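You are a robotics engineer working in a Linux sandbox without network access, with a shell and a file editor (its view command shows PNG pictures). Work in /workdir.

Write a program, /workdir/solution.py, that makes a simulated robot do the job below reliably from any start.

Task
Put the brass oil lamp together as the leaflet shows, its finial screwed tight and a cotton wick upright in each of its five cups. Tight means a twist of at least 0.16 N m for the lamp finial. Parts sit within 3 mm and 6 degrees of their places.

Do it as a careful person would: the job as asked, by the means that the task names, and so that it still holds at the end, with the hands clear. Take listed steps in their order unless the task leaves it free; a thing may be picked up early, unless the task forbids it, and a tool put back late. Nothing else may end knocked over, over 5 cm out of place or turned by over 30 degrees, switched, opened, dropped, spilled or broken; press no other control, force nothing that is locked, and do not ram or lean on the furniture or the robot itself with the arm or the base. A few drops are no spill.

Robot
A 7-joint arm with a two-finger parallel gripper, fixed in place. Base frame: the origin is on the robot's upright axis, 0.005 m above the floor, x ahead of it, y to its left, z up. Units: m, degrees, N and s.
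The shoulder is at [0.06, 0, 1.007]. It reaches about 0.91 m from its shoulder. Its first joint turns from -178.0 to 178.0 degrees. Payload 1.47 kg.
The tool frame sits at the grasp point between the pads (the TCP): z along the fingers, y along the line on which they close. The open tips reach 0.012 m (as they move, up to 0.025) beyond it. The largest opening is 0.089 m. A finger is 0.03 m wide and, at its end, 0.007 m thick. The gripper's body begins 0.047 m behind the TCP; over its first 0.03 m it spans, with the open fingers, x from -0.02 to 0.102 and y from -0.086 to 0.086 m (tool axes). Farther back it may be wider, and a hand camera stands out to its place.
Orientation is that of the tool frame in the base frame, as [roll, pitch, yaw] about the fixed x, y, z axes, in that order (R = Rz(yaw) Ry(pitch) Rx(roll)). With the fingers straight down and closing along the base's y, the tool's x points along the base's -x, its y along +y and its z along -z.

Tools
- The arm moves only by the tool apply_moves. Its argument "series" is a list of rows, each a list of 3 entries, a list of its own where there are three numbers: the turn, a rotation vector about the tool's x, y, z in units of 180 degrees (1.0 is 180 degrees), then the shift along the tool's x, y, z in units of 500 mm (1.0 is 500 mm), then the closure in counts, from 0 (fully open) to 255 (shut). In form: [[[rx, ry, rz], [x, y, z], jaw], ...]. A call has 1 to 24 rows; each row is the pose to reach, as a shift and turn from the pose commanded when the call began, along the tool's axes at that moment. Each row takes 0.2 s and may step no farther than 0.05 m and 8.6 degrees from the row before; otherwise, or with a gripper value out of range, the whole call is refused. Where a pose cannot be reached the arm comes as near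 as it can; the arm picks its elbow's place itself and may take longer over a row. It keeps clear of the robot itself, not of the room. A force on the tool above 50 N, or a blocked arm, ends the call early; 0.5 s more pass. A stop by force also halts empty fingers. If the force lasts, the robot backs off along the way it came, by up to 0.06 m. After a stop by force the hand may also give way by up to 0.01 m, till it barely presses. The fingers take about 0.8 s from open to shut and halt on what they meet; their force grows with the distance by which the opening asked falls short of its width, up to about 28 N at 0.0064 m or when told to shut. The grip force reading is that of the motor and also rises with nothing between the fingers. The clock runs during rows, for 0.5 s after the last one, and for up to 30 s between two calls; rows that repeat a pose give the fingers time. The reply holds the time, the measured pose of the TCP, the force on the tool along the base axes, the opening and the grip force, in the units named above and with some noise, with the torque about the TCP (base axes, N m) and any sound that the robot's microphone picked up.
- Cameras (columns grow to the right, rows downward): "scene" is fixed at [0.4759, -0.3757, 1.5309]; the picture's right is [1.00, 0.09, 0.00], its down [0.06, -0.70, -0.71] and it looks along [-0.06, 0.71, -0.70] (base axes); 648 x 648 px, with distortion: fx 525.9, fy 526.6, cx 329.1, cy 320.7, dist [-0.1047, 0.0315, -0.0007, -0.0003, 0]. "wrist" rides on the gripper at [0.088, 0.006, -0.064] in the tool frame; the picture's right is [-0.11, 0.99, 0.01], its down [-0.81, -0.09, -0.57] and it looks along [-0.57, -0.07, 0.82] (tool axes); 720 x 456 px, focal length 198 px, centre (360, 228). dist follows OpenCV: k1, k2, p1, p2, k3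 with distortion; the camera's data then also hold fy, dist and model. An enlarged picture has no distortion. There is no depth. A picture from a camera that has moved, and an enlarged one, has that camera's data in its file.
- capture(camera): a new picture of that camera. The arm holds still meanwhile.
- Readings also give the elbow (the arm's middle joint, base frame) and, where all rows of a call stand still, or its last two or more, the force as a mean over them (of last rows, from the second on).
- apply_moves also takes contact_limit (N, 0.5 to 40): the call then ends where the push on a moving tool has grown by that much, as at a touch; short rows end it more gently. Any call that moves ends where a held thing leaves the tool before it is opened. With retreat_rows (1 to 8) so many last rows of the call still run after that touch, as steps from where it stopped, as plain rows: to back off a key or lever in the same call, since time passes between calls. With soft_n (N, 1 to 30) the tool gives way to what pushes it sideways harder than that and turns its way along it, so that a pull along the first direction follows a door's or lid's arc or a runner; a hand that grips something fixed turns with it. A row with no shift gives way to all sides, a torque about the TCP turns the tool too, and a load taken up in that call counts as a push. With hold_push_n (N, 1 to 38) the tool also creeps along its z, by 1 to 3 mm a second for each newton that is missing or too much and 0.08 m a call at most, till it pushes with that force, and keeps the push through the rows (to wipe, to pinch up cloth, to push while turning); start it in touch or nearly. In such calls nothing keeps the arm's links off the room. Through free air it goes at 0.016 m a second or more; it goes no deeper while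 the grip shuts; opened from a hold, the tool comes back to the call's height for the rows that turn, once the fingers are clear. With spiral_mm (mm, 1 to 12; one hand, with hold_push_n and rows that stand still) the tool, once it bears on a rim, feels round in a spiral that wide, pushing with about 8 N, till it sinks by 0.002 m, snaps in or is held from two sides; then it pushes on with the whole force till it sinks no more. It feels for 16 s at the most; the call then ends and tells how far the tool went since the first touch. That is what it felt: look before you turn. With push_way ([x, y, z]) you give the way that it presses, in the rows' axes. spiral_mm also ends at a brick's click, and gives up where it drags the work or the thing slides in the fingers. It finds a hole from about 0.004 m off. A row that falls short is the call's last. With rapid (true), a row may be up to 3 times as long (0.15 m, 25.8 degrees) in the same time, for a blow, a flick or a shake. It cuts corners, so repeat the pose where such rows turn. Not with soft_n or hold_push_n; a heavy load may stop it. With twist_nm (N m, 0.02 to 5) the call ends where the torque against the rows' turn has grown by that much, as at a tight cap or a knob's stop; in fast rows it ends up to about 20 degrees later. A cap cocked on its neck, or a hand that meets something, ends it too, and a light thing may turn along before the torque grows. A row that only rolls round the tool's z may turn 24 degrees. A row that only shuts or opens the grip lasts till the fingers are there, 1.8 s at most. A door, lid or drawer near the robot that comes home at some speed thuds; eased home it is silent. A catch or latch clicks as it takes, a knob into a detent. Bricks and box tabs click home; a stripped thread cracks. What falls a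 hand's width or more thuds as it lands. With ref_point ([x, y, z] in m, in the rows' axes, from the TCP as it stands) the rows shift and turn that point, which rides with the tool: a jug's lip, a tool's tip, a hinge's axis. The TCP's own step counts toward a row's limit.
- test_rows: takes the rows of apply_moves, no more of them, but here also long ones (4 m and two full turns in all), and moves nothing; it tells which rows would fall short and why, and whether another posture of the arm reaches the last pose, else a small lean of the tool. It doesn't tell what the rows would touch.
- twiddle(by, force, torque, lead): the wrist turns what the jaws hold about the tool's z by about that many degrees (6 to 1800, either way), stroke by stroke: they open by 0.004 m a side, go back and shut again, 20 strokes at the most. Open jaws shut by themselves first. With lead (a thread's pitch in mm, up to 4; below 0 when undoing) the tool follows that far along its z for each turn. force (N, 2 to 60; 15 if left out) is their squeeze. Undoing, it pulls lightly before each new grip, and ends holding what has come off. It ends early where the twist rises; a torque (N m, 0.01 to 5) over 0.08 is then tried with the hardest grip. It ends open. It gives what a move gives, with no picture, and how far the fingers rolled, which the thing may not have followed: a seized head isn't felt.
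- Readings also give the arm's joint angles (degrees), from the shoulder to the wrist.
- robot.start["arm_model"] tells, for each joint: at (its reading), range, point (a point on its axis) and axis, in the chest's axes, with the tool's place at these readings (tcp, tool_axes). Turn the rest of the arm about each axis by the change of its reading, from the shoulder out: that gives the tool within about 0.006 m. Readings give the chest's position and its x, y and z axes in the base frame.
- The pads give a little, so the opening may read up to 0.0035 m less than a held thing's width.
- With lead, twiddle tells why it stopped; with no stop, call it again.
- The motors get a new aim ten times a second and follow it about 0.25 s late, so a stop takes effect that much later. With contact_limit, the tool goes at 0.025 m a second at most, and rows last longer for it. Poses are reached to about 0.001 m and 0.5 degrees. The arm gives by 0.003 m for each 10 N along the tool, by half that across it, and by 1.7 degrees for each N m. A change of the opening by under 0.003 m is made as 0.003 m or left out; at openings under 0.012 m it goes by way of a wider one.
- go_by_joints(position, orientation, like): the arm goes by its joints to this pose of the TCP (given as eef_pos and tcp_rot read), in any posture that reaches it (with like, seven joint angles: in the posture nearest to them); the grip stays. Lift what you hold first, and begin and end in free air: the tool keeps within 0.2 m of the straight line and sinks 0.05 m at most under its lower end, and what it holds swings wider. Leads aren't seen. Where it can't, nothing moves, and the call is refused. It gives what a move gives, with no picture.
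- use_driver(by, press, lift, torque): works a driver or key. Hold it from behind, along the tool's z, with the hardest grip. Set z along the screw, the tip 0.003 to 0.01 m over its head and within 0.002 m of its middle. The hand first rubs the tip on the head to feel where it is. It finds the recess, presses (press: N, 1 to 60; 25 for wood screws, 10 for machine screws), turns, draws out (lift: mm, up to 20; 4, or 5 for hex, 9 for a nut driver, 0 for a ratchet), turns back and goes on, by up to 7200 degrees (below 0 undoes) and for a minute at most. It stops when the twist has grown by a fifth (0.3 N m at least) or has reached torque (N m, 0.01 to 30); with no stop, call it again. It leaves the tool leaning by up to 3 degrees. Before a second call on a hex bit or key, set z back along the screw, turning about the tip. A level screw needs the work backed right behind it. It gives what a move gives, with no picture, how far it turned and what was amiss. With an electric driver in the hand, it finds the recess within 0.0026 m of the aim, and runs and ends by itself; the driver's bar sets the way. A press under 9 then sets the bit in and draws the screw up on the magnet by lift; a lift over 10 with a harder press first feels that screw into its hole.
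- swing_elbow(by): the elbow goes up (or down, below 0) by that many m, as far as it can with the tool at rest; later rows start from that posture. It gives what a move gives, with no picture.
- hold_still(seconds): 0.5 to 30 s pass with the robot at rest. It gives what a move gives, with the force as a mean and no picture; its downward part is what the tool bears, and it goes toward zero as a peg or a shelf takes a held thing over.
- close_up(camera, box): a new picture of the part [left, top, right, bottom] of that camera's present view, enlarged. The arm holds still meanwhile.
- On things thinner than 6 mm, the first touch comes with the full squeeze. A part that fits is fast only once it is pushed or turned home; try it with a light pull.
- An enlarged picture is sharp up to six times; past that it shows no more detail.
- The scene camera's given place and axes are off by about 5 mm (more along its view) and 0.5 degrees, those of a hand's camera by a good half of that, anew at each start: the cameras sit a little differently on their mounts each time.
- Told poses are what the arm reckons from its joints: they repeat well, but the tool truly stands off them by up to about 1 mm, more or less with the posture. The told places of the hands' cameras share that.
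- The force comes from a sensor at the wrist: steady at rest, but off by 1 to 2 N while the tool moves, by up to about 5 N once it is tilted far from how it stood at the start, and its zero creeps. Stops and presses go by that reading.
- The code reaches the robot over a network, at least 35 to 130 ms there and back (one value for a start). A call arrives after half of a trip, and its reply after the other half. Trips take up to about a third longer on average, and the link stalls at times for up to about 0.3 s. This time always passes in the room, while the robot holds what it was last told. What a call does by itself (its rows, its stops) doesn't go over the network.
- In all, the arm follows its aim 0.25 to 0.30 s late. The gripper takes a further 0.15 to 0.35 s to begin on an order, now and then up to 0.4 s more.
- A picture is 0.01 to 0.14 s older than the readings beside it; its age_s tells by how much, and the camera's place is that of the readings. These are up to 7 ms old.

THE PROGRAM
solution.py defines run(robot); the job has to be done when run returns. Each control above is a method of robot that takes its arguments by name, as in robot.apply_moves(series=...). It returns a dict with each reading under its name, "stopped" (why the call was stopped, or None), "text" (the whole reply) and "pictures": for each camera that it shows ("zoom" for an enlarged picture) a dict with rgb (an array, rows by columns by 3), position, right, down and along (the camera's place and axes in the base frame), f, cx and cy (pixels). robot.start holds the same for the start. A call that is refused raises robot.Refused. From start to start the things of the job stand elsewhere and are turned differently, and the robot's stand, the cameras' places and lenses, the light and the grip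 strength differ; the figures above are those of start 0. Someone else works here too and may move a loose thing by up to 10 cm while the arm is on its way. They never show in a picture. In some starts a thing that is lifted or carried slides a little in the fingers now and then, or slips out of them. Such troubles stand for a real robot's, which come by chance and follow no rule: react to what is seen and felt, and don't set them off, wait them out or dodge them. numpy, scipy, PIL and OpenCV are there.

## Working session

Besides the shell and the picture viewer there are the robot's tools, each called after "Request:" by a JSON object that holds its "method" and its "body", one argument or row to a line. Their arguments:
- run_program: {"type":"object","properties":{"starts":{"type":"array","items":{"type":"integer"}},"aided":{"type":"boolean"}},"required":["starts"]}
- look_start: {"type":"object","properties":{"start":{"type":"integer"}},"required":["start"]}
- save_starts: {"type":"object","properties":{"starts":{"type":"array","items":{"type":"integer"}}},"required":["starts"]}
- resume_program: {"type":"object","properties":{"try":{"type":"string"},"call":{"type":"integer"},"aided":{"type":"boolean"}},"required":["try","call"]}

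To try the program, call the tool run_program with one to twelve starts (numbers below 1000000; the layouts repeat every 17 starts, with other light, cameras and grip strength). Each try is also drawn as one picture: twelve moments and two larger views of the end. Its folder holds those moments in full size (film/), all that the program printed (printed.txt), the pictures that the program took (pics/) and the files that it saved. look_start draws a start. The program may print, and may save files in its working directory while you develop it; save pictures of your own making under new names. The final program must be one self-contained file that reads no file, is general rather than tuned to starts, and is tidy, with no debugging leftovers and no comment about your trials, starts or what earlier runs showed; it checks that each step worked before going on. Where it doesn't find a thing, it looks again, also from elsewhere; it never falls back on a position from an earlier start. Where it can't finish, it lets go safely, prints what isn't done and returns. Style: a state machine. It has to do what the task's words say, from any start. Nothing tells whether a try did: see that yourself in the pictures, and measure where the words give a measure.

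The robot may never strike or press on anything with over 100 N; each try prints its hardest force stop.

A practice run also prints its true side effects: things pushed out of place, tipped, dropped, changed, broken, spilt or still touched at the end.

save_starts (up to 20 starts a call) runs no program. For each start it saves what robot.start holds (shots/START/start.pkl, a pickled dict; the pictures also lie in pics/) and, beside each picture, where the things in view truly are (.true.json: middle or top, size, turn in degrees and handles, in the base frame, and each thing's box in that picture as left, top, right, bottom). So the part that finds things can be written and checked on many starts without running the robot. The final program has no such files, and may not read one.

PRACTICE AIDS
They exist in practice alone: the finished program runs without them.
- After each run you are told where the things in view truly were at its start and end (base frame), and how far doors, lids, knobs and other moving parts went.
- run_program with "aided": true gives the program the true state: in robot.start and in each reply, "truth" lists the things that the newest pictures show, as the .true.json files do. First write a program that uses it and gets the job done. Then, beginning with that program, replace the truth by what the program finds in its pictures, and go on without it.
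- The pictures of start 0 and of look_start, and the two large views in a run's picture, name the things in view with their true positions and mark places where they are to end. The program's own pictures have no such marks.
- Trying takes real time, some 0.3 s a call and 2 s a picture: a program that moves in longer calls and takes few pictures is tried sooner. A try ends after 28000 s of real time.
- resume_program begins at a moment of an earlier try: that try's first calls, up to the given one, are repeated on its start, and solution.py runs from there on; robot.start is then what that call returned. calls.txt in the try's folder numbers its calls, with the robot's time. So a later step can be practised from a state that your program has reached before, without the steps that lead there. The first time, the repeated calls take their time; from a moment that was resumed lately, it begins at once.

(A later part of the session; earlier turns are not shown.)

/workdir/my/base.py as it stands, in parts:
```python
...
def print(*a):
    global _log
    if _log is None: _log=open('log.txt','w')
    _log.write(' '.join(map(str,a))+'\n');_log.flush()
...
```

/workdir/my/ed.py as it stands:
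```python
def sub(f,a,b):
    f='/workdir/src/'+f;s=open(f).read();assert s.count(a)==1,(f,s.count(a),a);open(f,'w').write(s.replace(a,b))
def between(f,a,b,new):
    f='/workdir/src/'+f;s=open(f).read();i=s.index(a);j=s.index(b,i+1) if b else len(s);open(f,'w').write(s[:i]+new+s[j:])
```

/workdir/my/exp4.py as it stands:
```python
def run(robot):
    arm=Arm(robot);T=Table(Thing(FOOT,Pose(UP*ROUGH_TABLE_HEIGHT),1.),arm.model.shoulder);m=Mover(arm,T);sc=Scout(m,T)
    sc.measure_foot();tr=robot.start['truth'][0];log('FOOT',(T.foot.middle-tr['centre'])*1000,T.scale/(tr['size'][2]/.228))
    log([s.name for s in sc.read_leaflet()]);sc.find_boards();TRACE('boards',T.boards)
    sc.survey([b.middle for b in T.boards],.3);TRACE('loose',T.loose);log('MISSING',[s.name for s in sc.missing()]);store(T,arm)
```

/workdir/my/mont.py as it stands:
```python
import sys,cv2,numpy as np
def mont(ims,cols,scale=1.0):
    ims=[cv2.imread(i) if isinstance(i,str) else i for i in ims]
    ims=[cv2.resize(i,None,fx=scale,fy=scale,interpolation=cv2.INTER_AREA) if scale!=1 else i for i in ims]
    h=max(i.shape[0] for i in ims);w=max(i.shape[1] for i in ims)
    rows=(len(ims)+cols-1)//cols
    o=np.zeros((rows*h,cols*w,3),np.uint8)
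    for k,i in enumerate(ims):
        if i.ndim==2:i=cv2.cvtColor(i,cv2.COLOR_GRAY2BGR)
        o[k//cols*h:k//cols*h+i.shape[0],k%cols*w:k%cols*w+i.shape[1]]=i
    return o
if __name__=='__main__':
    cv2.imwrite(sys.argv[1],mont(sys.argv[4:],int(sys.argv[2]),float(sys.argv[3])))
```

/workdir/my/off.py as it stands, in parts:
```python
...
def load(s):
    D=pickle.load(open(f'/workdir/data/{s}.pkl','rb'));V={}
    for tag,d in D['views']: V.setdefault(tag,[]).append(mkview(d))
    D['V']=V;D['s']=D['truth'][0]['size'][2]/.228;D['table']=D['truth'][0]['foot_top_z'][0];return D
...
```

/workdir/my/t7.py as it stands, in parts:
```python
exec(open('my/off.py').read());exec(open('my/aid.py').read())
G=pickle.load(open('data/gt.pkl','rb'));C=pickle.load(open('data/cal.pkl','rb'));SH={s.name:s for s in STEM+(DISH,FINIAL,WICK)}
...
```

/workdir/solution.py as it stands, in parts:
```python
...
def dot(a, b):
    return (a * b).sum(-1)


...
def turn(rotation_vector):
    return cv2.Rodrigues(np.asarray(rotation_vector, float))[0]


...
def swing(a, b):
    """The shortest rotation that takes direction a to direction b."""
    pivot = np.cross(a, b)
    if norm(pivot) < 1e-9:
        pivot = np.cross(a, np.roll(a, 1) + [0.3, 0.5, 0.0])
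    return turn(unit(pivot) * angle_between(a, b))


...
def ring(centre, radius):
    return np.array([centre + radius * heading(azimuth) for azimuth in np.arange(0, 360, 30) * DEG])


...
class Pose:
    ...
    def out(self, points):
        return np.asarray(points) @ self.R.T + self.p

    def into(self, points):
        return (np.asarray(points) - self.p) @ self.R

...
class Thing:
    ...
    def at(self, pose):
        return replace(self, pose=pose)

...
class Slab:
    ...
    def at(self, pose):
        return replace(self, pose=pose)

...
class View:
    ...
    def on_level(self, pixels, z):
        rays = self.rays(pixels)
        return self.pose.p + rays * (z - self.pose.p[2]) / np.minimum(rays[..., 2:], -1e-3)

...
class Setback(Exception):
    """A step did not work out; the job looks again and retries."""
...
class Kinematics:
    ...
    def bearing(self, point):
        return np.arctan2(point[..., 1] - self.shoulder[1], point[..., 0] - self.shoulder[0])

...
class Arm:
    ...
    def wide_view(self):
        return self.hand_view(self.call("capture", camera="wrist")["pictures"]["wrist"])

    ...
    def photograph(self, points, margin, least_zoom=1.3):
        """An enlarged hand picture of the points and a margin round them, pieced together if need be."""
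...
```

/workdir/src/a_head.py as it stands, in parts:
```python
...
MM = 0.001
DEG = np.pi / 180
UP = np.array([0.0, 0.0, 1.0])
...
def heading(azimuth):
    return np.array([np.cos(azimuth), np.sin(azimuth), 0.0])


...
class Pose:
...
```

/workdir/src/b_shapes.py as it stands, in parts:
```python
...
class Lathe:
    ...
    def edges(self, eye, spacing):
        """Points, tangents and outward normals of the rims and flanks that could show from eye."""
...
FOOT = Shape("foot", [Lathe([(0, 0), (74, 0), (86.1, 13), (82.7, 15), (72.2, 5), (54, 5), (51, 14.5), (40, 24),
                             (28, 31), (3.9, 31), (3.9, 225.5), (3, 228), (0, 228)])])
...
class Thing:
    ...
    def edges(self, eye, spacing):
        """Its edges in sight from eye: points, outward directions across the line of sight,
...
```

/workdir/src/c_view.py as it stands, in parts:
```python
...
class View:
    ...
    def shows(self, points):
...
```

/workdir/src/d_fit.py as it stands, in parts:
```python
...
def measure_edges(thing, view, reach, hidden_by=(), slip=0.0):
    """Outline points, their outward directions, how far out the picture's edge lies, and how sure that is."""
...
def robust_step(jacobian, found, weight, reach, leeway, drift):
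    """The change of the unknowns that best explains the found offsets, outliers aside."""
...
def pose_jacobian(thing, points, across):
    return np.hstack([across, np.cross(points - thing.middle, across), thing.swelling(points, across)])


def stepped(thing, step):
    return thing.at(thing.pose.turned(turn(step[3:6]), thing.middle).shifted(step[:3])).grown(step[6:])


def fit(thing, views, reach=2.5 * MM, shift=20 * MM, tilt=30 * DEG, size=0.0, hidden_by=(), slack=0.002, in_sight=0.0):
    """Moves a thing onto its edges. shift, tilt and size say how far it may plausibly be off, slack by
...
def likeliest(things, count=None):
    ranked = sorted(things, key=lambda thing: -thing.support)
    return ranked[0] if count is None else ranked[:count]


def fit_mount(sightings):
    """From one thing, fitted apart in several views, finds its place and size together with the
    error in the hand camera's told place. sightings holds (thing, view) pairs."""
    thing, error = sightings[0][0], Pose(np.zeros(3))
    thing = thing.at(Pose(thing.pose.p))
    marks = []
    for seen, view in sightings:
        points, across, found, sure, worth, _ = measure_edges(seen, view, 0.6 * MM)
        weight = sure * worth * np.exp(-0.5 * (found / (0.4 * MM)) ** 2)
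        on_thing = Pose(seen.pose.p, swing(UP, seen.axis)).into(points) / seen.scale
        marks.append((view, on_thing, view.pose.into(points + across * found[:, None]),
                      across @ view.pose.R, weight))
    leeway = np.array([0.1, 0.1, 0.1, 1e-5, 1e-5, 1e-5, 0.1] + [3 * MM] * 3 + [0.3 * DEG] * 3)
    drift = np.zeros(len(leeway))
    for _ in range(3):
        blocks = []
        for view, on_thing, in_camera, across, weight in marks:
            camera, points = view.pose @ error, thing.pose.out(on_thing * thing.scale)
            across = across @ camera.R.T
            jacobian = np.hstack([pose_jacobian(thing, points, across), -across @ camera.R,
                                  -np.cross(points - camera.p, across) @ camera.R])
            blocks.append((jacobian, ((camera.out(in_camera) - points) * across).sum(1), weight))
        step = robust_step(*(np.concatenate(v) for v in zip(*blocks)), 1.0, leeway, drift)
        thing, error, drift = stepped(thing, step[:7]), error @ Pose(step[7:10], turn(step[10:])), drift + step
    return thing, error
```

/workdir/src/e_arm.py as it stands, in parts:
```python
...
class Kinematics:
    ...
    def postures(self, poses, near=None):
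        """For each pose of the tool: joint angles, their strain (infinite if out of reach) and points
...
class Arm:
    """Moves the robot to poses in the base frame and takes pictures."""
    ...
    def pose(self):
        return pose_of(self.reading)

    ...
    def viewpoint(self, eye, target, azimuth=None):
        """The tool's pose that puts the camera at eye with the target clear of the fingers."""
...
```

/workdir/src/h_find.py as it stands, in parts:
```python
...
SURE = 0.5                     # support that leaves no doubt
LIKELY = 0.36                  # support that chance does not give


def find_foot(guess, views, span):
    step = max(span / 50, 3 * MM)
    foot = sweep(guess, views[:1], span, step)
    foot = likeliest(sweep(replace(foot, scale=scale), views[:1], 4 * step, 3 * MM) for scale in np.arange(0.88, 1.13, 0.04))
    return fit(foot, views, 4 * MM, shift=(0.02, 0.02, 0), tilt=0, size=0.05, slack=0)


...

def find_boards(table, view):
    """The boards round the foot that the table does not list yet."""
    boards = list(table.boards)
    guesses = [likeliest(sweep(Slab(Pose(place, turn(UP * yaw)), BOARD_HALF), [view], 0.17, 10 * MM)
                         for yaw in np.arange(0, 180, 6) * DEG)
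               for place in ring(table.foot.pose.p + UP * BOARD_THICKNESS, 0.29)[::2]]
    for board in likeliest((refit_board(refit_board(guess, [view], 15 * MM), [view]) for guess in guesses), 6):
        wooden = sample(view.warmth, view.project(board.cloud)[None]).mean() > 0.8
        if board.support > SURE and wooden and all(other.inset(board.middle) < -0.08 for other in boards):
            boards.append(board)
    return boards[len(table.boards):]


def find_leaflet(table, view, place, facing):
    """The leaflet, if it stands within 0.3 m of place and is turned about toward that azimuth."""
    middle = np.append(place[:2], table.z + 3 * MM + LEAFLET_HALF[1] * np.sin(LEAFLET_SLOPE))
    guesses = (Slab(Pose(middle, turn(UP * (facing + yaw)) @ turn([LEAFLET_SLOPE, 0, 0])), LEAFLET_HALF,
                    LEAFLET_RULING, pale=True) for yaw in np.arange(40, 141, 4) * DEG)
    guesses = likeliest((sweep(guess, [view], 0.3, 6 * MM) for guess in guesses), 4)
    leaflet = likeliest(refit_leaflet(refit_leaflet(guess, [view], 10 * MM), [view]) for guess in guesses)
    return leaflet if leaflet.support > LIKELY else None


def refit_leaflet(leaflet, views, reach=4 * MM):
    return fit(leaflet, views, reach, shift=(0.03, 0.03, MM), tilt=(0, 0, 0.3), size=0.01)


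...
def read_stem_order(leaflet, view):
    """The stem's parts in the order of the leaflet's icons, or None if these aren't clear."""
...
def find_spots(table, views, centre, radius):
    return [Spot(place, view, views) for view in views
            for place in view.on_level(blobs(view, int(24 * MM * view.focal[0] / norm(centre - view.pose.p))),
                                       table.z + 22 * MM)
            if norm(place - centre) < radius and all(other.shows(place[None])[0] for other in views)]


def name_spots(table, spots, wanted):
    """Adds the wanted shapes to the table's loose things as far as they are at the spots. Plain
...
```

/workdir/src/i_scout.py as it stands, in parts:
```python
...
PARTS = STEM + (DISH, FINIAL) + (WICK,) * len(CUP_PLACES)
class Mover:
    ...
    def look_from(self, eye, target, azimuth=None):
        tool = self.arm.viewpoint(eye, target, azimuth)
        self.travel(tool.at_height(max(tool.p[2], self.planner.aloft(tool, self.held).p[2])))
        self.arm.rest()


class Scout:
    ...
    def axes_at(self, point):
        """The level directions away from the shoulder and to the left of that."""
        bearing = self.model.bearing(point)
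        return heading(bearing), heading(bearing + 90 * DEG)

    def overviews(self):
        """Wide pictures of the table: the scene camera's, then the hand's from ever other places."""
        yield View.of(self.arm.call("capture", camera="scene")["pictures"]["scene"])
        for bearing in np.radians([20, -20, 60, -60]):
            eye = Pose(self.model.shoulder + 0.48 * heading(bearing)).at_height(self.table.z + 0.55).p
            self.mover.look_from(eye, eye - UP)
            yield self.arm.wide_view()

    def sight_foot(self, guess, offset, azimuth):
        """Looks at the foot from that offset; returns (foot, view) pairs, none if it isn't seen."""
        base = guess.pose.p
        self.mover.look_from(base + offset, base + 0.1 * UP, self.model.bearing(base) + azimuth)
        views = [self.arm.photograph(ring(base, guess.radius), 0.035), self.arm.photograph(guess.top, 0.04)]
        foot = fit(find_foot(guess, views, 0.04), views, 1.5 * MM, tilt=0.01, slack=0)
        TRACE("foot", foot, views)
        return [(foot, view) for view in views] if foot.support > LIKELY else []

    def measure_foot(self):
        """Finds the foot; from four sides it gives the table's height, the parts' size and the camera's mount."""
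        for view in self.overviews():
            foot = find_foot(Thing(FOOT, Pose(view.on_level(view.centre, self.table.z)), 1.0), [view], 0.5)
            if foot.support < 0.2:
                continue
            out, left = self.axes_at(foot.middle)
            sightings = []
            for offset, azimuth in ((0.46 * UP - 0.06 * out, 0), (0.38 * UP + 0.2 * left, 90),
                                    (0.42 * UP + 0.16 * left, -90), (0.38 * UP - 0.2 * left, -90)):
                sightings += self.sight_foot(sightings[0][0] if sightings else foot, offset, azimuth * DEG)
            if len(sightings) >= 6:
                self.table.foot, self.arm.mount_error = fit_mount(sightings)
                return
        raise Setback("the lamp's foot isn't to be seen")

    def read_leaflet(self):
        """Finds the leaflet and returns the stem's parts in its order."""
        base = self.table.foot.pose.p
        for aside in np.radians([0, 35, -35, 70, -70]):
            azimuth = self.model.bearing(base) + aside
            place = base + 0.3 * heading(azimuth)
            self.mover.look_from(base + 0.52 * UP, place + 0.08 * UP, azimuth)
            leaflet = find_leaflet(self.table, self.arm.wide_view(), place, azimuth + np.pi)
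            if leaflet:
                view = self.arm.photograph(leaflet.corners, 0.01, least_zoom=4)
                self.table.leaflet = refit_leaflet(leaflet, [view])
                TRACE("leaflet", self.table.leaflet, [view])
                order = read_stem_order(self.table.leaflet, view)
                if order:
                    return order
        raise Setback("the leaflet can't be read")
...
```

Request:
{"method": "run_program", "body": {
  "starts": [25,23],
  "aided": true
}}

```text
start 25: the program crashed; ended at 47 s after 37 calls; force stops 0; side effects: none; picture: runs/024_start25/film.png
truly, at the start (base frame, m): lamp foot middle [0.351, 0.243, 0.846], turned 31.0 degrees; lamp bell middle [0.126, 0.325, 0.768], turned -50.0 degrees; wide lamp collar middle [0.171, 0.375, 0.759], turned 36.0 degrees; lamp vase middle [0.296, 0.52, 0.777], turned -141.0 degrees; narrow lamp collar middle [0.113, 0.559, 0.759], turned 108.0 degrees; lamp neck middle [0.219, 0.582, 0.766], turned 6.0 degrees; lamp oil dish middle [0.605, 0.223, 0.769], turned -85.0 degrees; cotton wick middle [0.512, 0.326, 0.753], turned 97.0 degrees; cotton wick middle [0.512, 0.005, 0.765], turned -85.0 degrees; cotton wick middle [0.595, 0.063, 0.765], turned -169.0 degrees; cotton wick middle [0.461, 0.019, 0.753], turned 128.0 degrees; cotton wick middle [0.504, 0.042, 0.765], turned -67.0 degrees; lamp finial middle [0.084, 0.501, 0.765], turned -19.0 degrees; lamp wick board middle [0.576, 0.133, 0.745], turned -39.0 degrees
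truly, at the end (base frame, m): lamp foot middle [0.351, 0.243, 0.846], turned 31.0 degrees; lamp bell middle [0.126, 0.325, 0.768], turned -50.0 degrees; wide lamp collar middle [0.171, 0.375, 0.759], turned 36.0 degrees; lamp vase middle [0.296, 0.52, 0.777], turned -141.0 degrees; narrow lamp collar middle [0.113, 0.559, 0.759], turned 108.0 degrees; lamp neck middle [0.219, 0.582, 0.766], turned 6.0 degrees; lamp oil dish middle [0.605, 0.223, 0.769], turned -85.0 degrees; cotton wick middle [0.512, 0.326, 0.753], turned 97.0 degrees; cotton wick middle [0.512, 0.005, 0.765], turned -85.0 degrees; cotton wick middle [0.595, 0.063, 0.765], turned -169.0 degrees; cotton wick middle [0.461, 0.019, 0.753], turned 128.0 degrees; cotton wick middle [0.504, 0.042, 0.765], turned -67.0 degrees; lamp finial middle [0.084, 0.501, 0.765], turned -19.0 degrees
Traceback (most recent call last):
  File "solution.py", line 1503, in run
    log([s.name for s in sc.read_leaflet()]);sc.find_boards();TRACE('boards',T.boards)
                         ~~~~~~~~~~~~~~~^^
  File "solution.py", line 1437, in read_leaflet
    raise Setback("the leaflet can't be read")
<run_path>.Setback: the leaflet can't be read

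start 23: the program ran to its end; ended at 47 s after 84 calls; force stops 0; side effects: none; picture: runs/024_start23/film.png
truly, at the start (base frame, m): lamp foot middle [0.392, 0.37, 0.853], turned 55.0 degrees; lamp bell middle [0.21, 0.661, 0.765], turned 21.0 degrees; wide lamp collar middle [0.319, 0.496, 0.755], turned -96.0 degrees; lamp vase middle [0.161, 0.565, 0.775], turned -103.0 degrees; narrow lamp collar middle [0.235, 0.58, 0.755], turned -88.0 degrees; lamp neck middle [0.21, 0.443, 0.762], turned 2.0 degrees; lamp oil dish middle [0.708, 0.224, 0.766], turned -163.0 degrees; cotton wick middle [0.618, 0.367, 0.75], turned 67.0 degrees; cotton wick middle [0.529, 0.096, 0.762], turned 148.0 degrees; cotton wick middle [0.65, 0.049, 0.762], turned -12.0 degrees; cotton wick middle [0.442, 0.177, 0.75], turned 25.0 degrees; cotton wick middle [0.751, 0.109, 0.762], turned -115.0 degrees; lamp finial middle [0.074, 0.573, 0.746], turned -111.0 degrees; lamp stem board middle [0.262, 0.572, 0.741], turned -38.0 degrees
truly, at the end (base frame, m): lamp foot middle [0.392, 0.37, 0.853], turned 55.0 degrees; lamp bell middle [0.21, 0.661, 0.765], turned 21.0 degrees; wide lamp collar middle [0.319, 0.496, 0.755], turned -96.0 degrees; lamp vase middle [0.161, 0.565, 0.775], turned -103.0 degrees; narrow lamp collar middle [0.235, 0.58, 0.755], turned -88.0 degrees; lamp neck middle [0.21, 0.443, 0.762], turned 2.0 degrees; lamp oil dish middle [0.708, 0.224, 0.766], turned -163.0 degrees; cotton wick middle [0.618, 0.367, 0.75], turned 67.0 degrees; cotton wick middle [0.529, 0.096, 0.762], turned 148.0 degrees; cotton wick middle [0.65, 0.049, 0.762], turned -12.0 degrees; cotton wick middle [0.442, 0.177, 0.75], turned 25.0 degrees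; cotton wick middle [0.751, 0.109, 0.762], turned -115.0 degrees; lamp finial middle [0.074, 0.573, 0.746], turned -111.0 degrees; lamp wick board middle [0.657, 0.171, 0.741], turned -41.0 degrees
```

```bash
cd /workdir; cat runs/024*/log.txt; du -sh runs/024*; df -h . | tail -1
```

```text
[7s] 1 foot foot@[387.9 370.2 857. ] tilt 0.3 s 1.026 sup 0.83
[11s] 2 foot foot@[387.8 369.9 858.8] tilt 0.3 s 1.020 sup 0.78
[17s] 3 foot foot@[389.6 374.8 857.9] tilt 0.2 s 1.021 sup 0.80
[22s] 4 foot foot@[394.8 370.9 858.9] tilt 0.0 s 1.021 sup 0.79
FOOT [-0.87  0.4  -0.22] 0.982
[28s] 5 leaflet slab@[615.2 638.9 864.9] [205.2 149.8] sup 0.78
[29s]  icons [3.37 3.18 0.61 2.66 3.39]
['bell', 'wide collar', 'vase', 'narrow collar', 'neck']
[31s]  boards slab@[649.8 175.8 748. ] [119.1 149.2] sup 0.90 | slab@[264.3 569.6 748. ] [119.  149.5] sup 0.87
[48s] 6 pano (array([0.26, 0.57, 0.74]), 0.3)
[67s] 7 pano (array([0.65, 0.18, 0.74]), 0.3)
[482s]  loose vase@[160.5 565.5 770.9] tilt 0.4 s 1.025 sup 0.55 | neck@[208.2 444.  756.6] tilt 2.0 s 1.025 sup 0.54 | narrow collar@[234.  580.8 748.9] tilt 3.0 s 1.025 sup 0.52 | bell@[210.1 661.1 759.3] tilt 0.4 s 1.025 sup 0.52 | wide collar@[317.  496.7 749.1] tilt 2.0 s 1.025 sup 0.52 | wick@[750.3 109.2 755.1] tilt 0.8 s 1.025 sup 0.81 | wick@[649.9  50.2 754.5] tilt 0.5 s 1.025 sup 0.87 | wick@[528.2  97.4 754.2] tilt 1.0 s 1.025 sup 0.83 | finial@[ 74.1 573.7 742.3] tilt 106.7 s 1.025 sup 0.47 | wick@[445.5 177.8 745.5] tilt 15.8 s 1.025 sup 0.44 | oil dish@[705.6 230.2 761.6] tilt 1.6 s 1.025 sup 0.40
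MISSING ['wick']
[8s] 1 foot foot@[351.5 244.6 847.1] tilt 0.3 s 0.949 sup 0.83
[12s] 2 foot foot@[348.9 244.5 848.4] tilt 0.4 s 0.943 sup 0.77
[18s] 3 foot foot@[352.9 244.1 848.7] tilt 0.2 s 0.946 sup 0.77
[22s] 4 foot foot@[354.8 240.8 848.3] tilt 0.2 s 0.940 sup 0.79
FOOT [ 0.89 -0.26 -0.41] 1.017
37M	runs/024_start23
15M	runs/024_start25
/dev/vda        252G  3.0G   79G   4% /
```

```bash
cd /workdir && cat > my/v1.py <<'E'
exec(open('my/off.py').read())
class Rb: start=pickle.load(open('shots/1/start.pkl','rb'))
arm=Arm(Rb);F=Thing(FOOT,Pose(np.array([.52,0,.74])),1.);out=heading(0);left=heading(np.pi/2)
def cov(views):
    J=[];N=[]
    for off,az,aim in views:
        tool=arm.viewpoint(F.pose.p+off,F.pose.p+aim,az*DEG);cam=tool@arm.mount;v=replace(arm.lens,pose=cam,tool=tool)
        P,A,o=F.edges(cam.p,3*MM);ok=v.shows(P);P,A=P[ok],A[ok]
        m=np.hstack([-A@cam.R,-np.cross(P-cam.p,A)@cam.R]);J.append(np.hstack([pose_jacobian(F,P,A),m]));N.append(m)
        print('(%.2f %.2f %.1f)'%(ok.mean(),tool.p[2]-.74,arm.model.postures([tool])[1][0]),end='')
    J=np.hstack([np.vstack(J),block_diag(*N)]);lee=np.r_[[.1]*3,[1e-5]*3,.1,[.004]*3,[.005]*3,np.tile([.0004]*3+[.0008]*3,len(N))]
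    C=np.linalg.inv(J.T@J/.001**2+np.diag(lee**-2.));print('\n   ',np.sqrt(np.diag(C))[[0,1,2,6,7,8,9,10,11,12]]*1000)
a=.1*UP
old=[(.46*UP-.06*out,0,a),(.38*UP+.2*left,90,a),(.42*UP+.16*left,-90,a),(.38*UP-.2*left,-90,a)]
cov(old)
cov([(.42*UP+.18*left,0,a),(.42*UP-.18*left,0,a)]+old[1:])
cov([(.42*UP+.18*left,0,a),(.42*UP-.18*left,0,a)]+old)
cov([(.42*UP+.28*left,0,a),(.42*UP-.28*left,0,a)]+old[1:])
cov([(.62*UP,0,a),(.42*UP+.25*left,0,a),(.42*UP-.25*left,0,a),(.38*UP+.25*left,90,a),(.38*UP-.25*left,-90,a)])
cov([(.56*UP,0,a),(.42*UP+.25*left,0,a),(.42*UP-.25*left,0,a)]+old[1:])
E
python3 my/v1.py
cat > my/v2.py <<'E'
exec(open('my/off.py').read());import cProfile,pstats
r='024_start23';T=table_of(r);T.loose=[];P=traces(r,'pano');print([v.size for w,V in P for v in V])
def TRACE(p,t,a): print(p*1000,t.shape.name,round(t.support,2),a) if t.support>.3 else 0
def go():
    sp=[s for (c,rad),V in P for s in find_spots(T,V,c,rad)];print(len(sp));name_spots(T,sp,PARTS)
cProfile.run('go()','/tmp/p');pstats.Stats('/tmp/p').sort_stats('cumtime').print_stats(16)
E
OMP_NUM_THREADS=1 python3 my/v2.py | grep -v '^$' | cut -c1-130
```

```text
(1.00 0.36 0.0)(1.00 0.34 0.0)(1.00 0.31 0.7)(1.00 0.34 0.0)
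    [ 0.26  0.27  0.57 10.55  0.29  1.06  3.51  0.73  0.68  0.96]
(1.00 0.33 0.0)(1.00 0.33 0.0)(1.00 0.34 0.0)(1.00 0.31 0.7)(1.00 0.34 0.0)
    [0.24 0.25 0.58 1.92 0.28 0.41 0.81 0.55 0.67 0.86]
(1.00 0.33 0.0)(1.00 0.33 0.0)(1.00 0.36 0.0)(1.00 0.34 0.0)(1.00 0.31 0.7)(1.00 0.34 0.0)
    [0.23 0.24 0.55 1.91 0.25 0.38 0.8  0.51 0.57 0.84]
(1.00 0.33 0.0)(1.00 0.33 0.0)(1.00 0.34 0.0)(1.00 0.31 0.7)(1.00 0.34 0.0)
    [0.24 0.25 0.58 1.25 0.27 0.39 0.67 0.55 0.62 0.76]
(1.00 0.53 0.0)(1.00 0.33 0.0)(1.00 0.33 0.0)(1.00 0.36 0.0)(1.00 0.36 0.0)
    [0.33 0.27 0.76 1.3  0.34 0.57 0.76 0.53 0.77 0.83]
(1.00 0.47 0.0)(1.00 0.33 0.0)(1.00 0.33 0.0)(1.00 0.34 0.0)(1.00 0.31 0.7)(1.00 0.34 0.0)
    [0.23 0.24 0.57 1.34 0.26 0.38 0.69 0.5  0.59 0.79]
[array([1337, 1212]), array([1381, 1229]), array([1389, 1240]), array([1320, 1216])]
132
[ 82.4  581.52 757.97] finial 0.3 False
[136.77 574.   757.97] vase 0.55 False
[210.42 442.99 757.97] neck 0.54 False
[237.46 581.2  757.97] narrow collar 0.52 False
[204.01 670.1  757.97] bell 0.52 False
[180.99 339.58 757.97] wick 0.3 False
[317.95 496.9  757.97] wide collar 0.52 False
[400.04 691.39 757.97] wick 0.42 False
[420.39 633.59 757.97] wick 0.33 False
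[ 75.65 578.82 757.97] finial 0.47 False
[385.99 693.71 757.97] wick 0.41 False
[ 95.38 470.8  757.97] wick 0.3 False
[513.19 594.55 757.97] wick 0.38 False
[705.94 228.72 757.97] oil dish 0.4 False
[659.7  261.82 757.97] oil dish 0.4 False
[725.8  282.79 757.97] oil dish 0.4 False
[658.56 197.79 757.97] oil dish 0.4 False
[721.66 175.09 757.97] oil dish 0.4 False
[746.4  110.47 757.97] wick 0.81 False
[648.69  53.03 757.97] wick 0.87 False
[763.02 227.22 757.97] oil dish 0.4 False
[528.53 101.81 757.97] wick 0.83 False
[616.17 363.22 757.97] wick 0.7 False
[447.93 182.82 757.97] wick 0.59 False
[722.2  450.01 757.97] wick 0.31 False
[474.01 144.68 757.97] wick 0.31 False
[709.22 233.38 757.97] oil dish 0.4 False
[729.   287.05 757.97] oil dish 0.4 False
[724.35 176.82 757.97] oil dish 0.4 False
[662.6  195.71 757.97] oil dish 0.4 False
[660.88 267.02 757.97] oil dish 0.4 False
[765.59 229.94 757.97] oil dish 0.4 False
[621.16 350.09 757.97] wick 0.7 False
[452.84 171.87 757.97] wick 0.59 False
[442.85 112.11 757.97] wick 0.34 False
[728.87 434.43 757.97] wick 0.44 False
[356.15 213.05 757.97] wick 0.32 False
[786.26 136.27 757.97] wick 0.49 False
[681.88  18.3  757.97] wick 0.51 False
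[ 75.65 578.82 757.97] finial 0.47 True
[763.02 227.22 757.97] finial 0.31 True
[662.6  195.71 757.97] finial 0.4 True
[721.66 175.09 757.97] finial 0.33 True
[659.7  261.82 757.97] finial 0.31 True
[725.8  282.79 757.97] finial 0.33 True
[729.   287.05 757.97] finial 0.31 True
[658.56 197.79 757.97] finial 0.31 True
[705.94 228.72 757.97] oil dish 0.32 True
[442.85 112.11 757.97] wick 0.34 True
[356.15 213.05 757.97] wick 0.34 True
[474.01 144.68 757.97] wick 0.38 True
[180.99 339.58 757.97] wick 0.3 True
[ 82.4  581.52 757.97] finial 0.36 True
[ 95.38 470.8  757.97] wick 0.33 True
[304.47 410.73 757.97] wick 0.3 True
[400.99  93.2  757.97] wick 0.34 True
[377.49 132.08 757.97] wick 0.37 True
[327.04 458.04 757.97] wick 0.31 True
[185.   377.45 757.97] wick 0.31 True
[154.85 358.13 757.97] wick 0.3 True
[486.02  61.88 757.97] wick 0.35 True
[565.12  73.05 757.97] wick 0.37 True
[471.99  80.28 757.97] wick 0.31 True
[400.04 691.39 757.97] wick 0.47 True
[420.39 633.59 757.97] wick 0.33 True
[385.99 693.71 757.97] wick 0.47 True
[513.19 594.55 757.97] finial 0.42 True
[616.17 363.22 757.97] wick 0.61 True
[447.93 182.82 757.97] wick 0.44 True
[426.41 125.97 757.97] wick 0.34 True
[722.2  450.01 757.97] wick 0.5 True
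[621.16 350.09 757.97] wick 0.6 True
[452.84 171.87 757.97] wick 0.57 True
[728.87 434.43 757.97] wick 0.51 True
[786.26 136.27 757.97] wick 0.43 True
[681.88  18.3  757.97] wick 0.44 True
Mon Jan  4 17:29:04 2027    /tmp/p
         70993799 function calls (70758034 primitive calls) in 463.572 seconds
   Ordered by: cumulative time
   List reduced from 359 to 16 due to restriction <16>
   ncalls  tottime  percall  cumtime  percall filename:lineno(function)
        1    0.000    0.000  463.872  463.872 {built-in method builtins.exec}
        1    0.000    0.000  463.872  463.872 <string>:1(<module>)
        1    0.000    0.000  463.872  463.872 /workdir/my/v2.py:4(go)
        1    0.046    0.046  461.641  461.641 /workdir/src/h_find.py:140(name_spots)
      264    0.050    0.000  461.591    1.748 /workdir/src/h_find.py:145(examine)
      202    0.013    0.000  459.434    2.274 /workdir/src/h_find.py:105(recognise)
246864/11340    0.195    0.000  453.210    0.040 {built-in method builtins.sorted}
      407    0.001    0.000  453.205    1.114 /workdir/src/d_fit.py:83(likeliest)
    32611  144.246    0.004  425.767    0.013 /workdir/src/d_fit.py:66(sweep)
    32074    0.179    0.000  423.449    0.013 /workdir/src/h_find.py:107(<genexpr>)
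   130444   31.642    0.000  181.772    0.001 /workdir/src/c_view.py:107(cells)
    76504    3.577    0.000   98.307    0.001 /workdir/src/b_shapes.py:209(edges)
   521776    0.851    0.000   84.228    0.000 /workdir/src/c_view.py:109(<genexpr>)
   391332   83.378    0.000   83.378    0.000 {method 'outer' of 'numpy.ufunc' objects}
   391332   38.512    0.000   63.859    0.000 /workdir/src/c_view.py:112(<genexpr>)
    91392    0.854    0.000   48.007    0.001 /workdir/src/b_shapes.py:205(crossings)
```

```bash
cd /workdir && python3 - <<'E'
exec(open('my/ed.py').read())
between('d_fit.py','def fit_mount',None,'''def fit_mount(sightings):
    """From one upright thing, fitted apart at several viewpoints, finds its place and size together with
    the error in the hand camera's told place. sightings holds a (thing, views) pair for each viewpoint."""
    marks = []
    for seen, views in sightings:
        points, across, found, sure, worth, _ = (np.concatenate(v) for v in zip(
            *(measure_edges(seen, view, 0.8 * MM) for view in views)))
        camera = views[0].pose
        marks.append((camera, Pose(seen.pose.p, swing(UP, seen.axis)).into(points) / seen.scale,
                      camera.into(points + across * found[:, None]), across @ camera.R,
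                      sure * worth * np.exp(-0.5 * (found / (0.6 * MM)) ** 2)))
    mount, arm = [4 * MM] * 3 + [0.3 * DEG] * 3, [0.4 * MM] * 3 + [0.05 * DEG] * 3
    leeway = np.array([0.1, 0.1, 0.1, 1e-5, 1e-5, 1e-5, 0.1] + mount + arm * len(marks))
    thing, drift = sightings[0][0].at(Pose(sightings[0][0].pose.p)), np.zeros(len(leeway))
    for _ in range(3):
        blocks = []
        for (told, on_thing, in_camera, across, weight), error in zip(marks, drift[7:13] + drift[13:].reshape(-1, 6)):
            camera, points = told @ Pose(error[:3], turn(error[3:])), thing.pose.out(on_thing * thing.scale)
            by_camera = -np.hstack([across, np.cross(camera.into(points), across)])
            across = across @ camera.R.T
            blocks.append((np.hstack([pose_jacobian(thing, points, across), by_camera]), by_camera,
                           dot(camera.out(in_camera) - points, across), weight))
        common, own, found, weight = zip(*blocks)
        step = robust_step(np.hstack([np.vstack(common), block_diag(*own)]), np.concatenate(found),
                           np.concatenate(weight), 1.0, leeway, drift)
        thing, drift = stepped(thing, step[:7]), drift + step
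    return thing, Pose(drift[7:10], turn(drift[10:13]))


''')
between('i_scout.py','    def sight_foot','    def find_boards','''    def sight_foot(self, guess, offset, azimuth):
        """Looks at the foot from that offset; returns it as seen and the views."""
        base = guess.pose.p
        self.mover.look_from(base + offset, base + 0.1 * UP, self.model.bearing(base) + azimuth)
        views = [self.arm.photograph(ring(base, guess.radius), 0.035), self.arm.photograph(guess.top, 0.04)]
        foot = fit(find_foot(guess, views, 0.04), views, 1.5 * MM, tilt=0.01, slack=0)
        TRACE("foot", foot, views)
        return foot, views

    def measure_foot(self):
        """Finds the foot. Seen from all round it gives the table's height, the parts' size and the camera's mount."""
        for view in self.overviews():
            foot = find_foot(Thing(FOOT, Pose(view.on_level(view.centre, self.table.z)), 1.0), [view], 0.5)
            left, sightings = self.axes_at(foot.middle)[1], []
            for height, aside, azimuth in ((0.38, 0.2, 90), (0.44, 0.26, 0), (0.44, -0.26, 0),
                                           (0.38, -0.2, -90), (0.42, 0.16, -90)):
                if foot.support > FAINT:
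                    foot, views = self.sight_foot(foot, height * UP + aside * left, azimuth * DEG)
                    sightings += [(foot, views)] * (foot.support > LIKELY)
            if len(sightings) == 5:
                self.table.foot, self.arm.mount_error = fit_mount(sightings)
                return
        raise Setback("the lamp's foot isn't to be seen")

    def read_leaflet(self):
        """Finds the leaflet and returns the stem's parts in its order."""
        base = self.table.foot.pose.p
        for aside in np.radians([0, 35, -35, 70, -70]):
            azimuth = self.model.bearing(base) + aside
            place = base + 0.3 * heading(azimuth)
            self.mover.look_from(base + 0.5 * UP, place + 0.08 * UP, azimuth)
            wide = self.arm.wide_view()
            leaflet = find_leaflet(self.table, wide, place, azimuth + np.pi)
            TRACE("leafwide", leaflet, [wide])
            view = self.arm.photograph(leaflet.corners, 0.01, least_zoom=4)
            leaflet = refit_leaflet(leaflet, [view])
            TRACE("leaflet", leaflet, [view])
            order = leaflet.support > SURE and read_stem_order(leaflet, view)
            if order:
                self.table.leaflet = leaflet
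                return order
        raise Setback("the leaflet can't be read")

''')
sub('h_find.py','''    leaflet = likeliest(refit_leaflet(refit_leaflet(guess, [view], 10 * MM), [view]) for guess in guesses)
    return leaflet if leaflet.support > LIKELY else None
''','''    return likeliest(refit_leaflet(refit_leaflet(guess, [view], 10 * MM), [view]) for guess in guesses)
''')
sub('h_find.py','"""The leaflet, if it stands within 0.3 m of place and is turned about toward that azimuth."""','"""What looks most like the leaflet within 0.3 m of place, turned roughly toward that azimuth."""')
sub('h_find.py','chance does not give\n','chance does not give\nFAINT = 0.2                    # support that is worth a closer look\n')
E
cat >> my/exp4.py <<'E'
def name_spots(*a): pass
E
cat src/*.py my/trace.py my/exp4.py > solution.py
```

```text
(no output)
```

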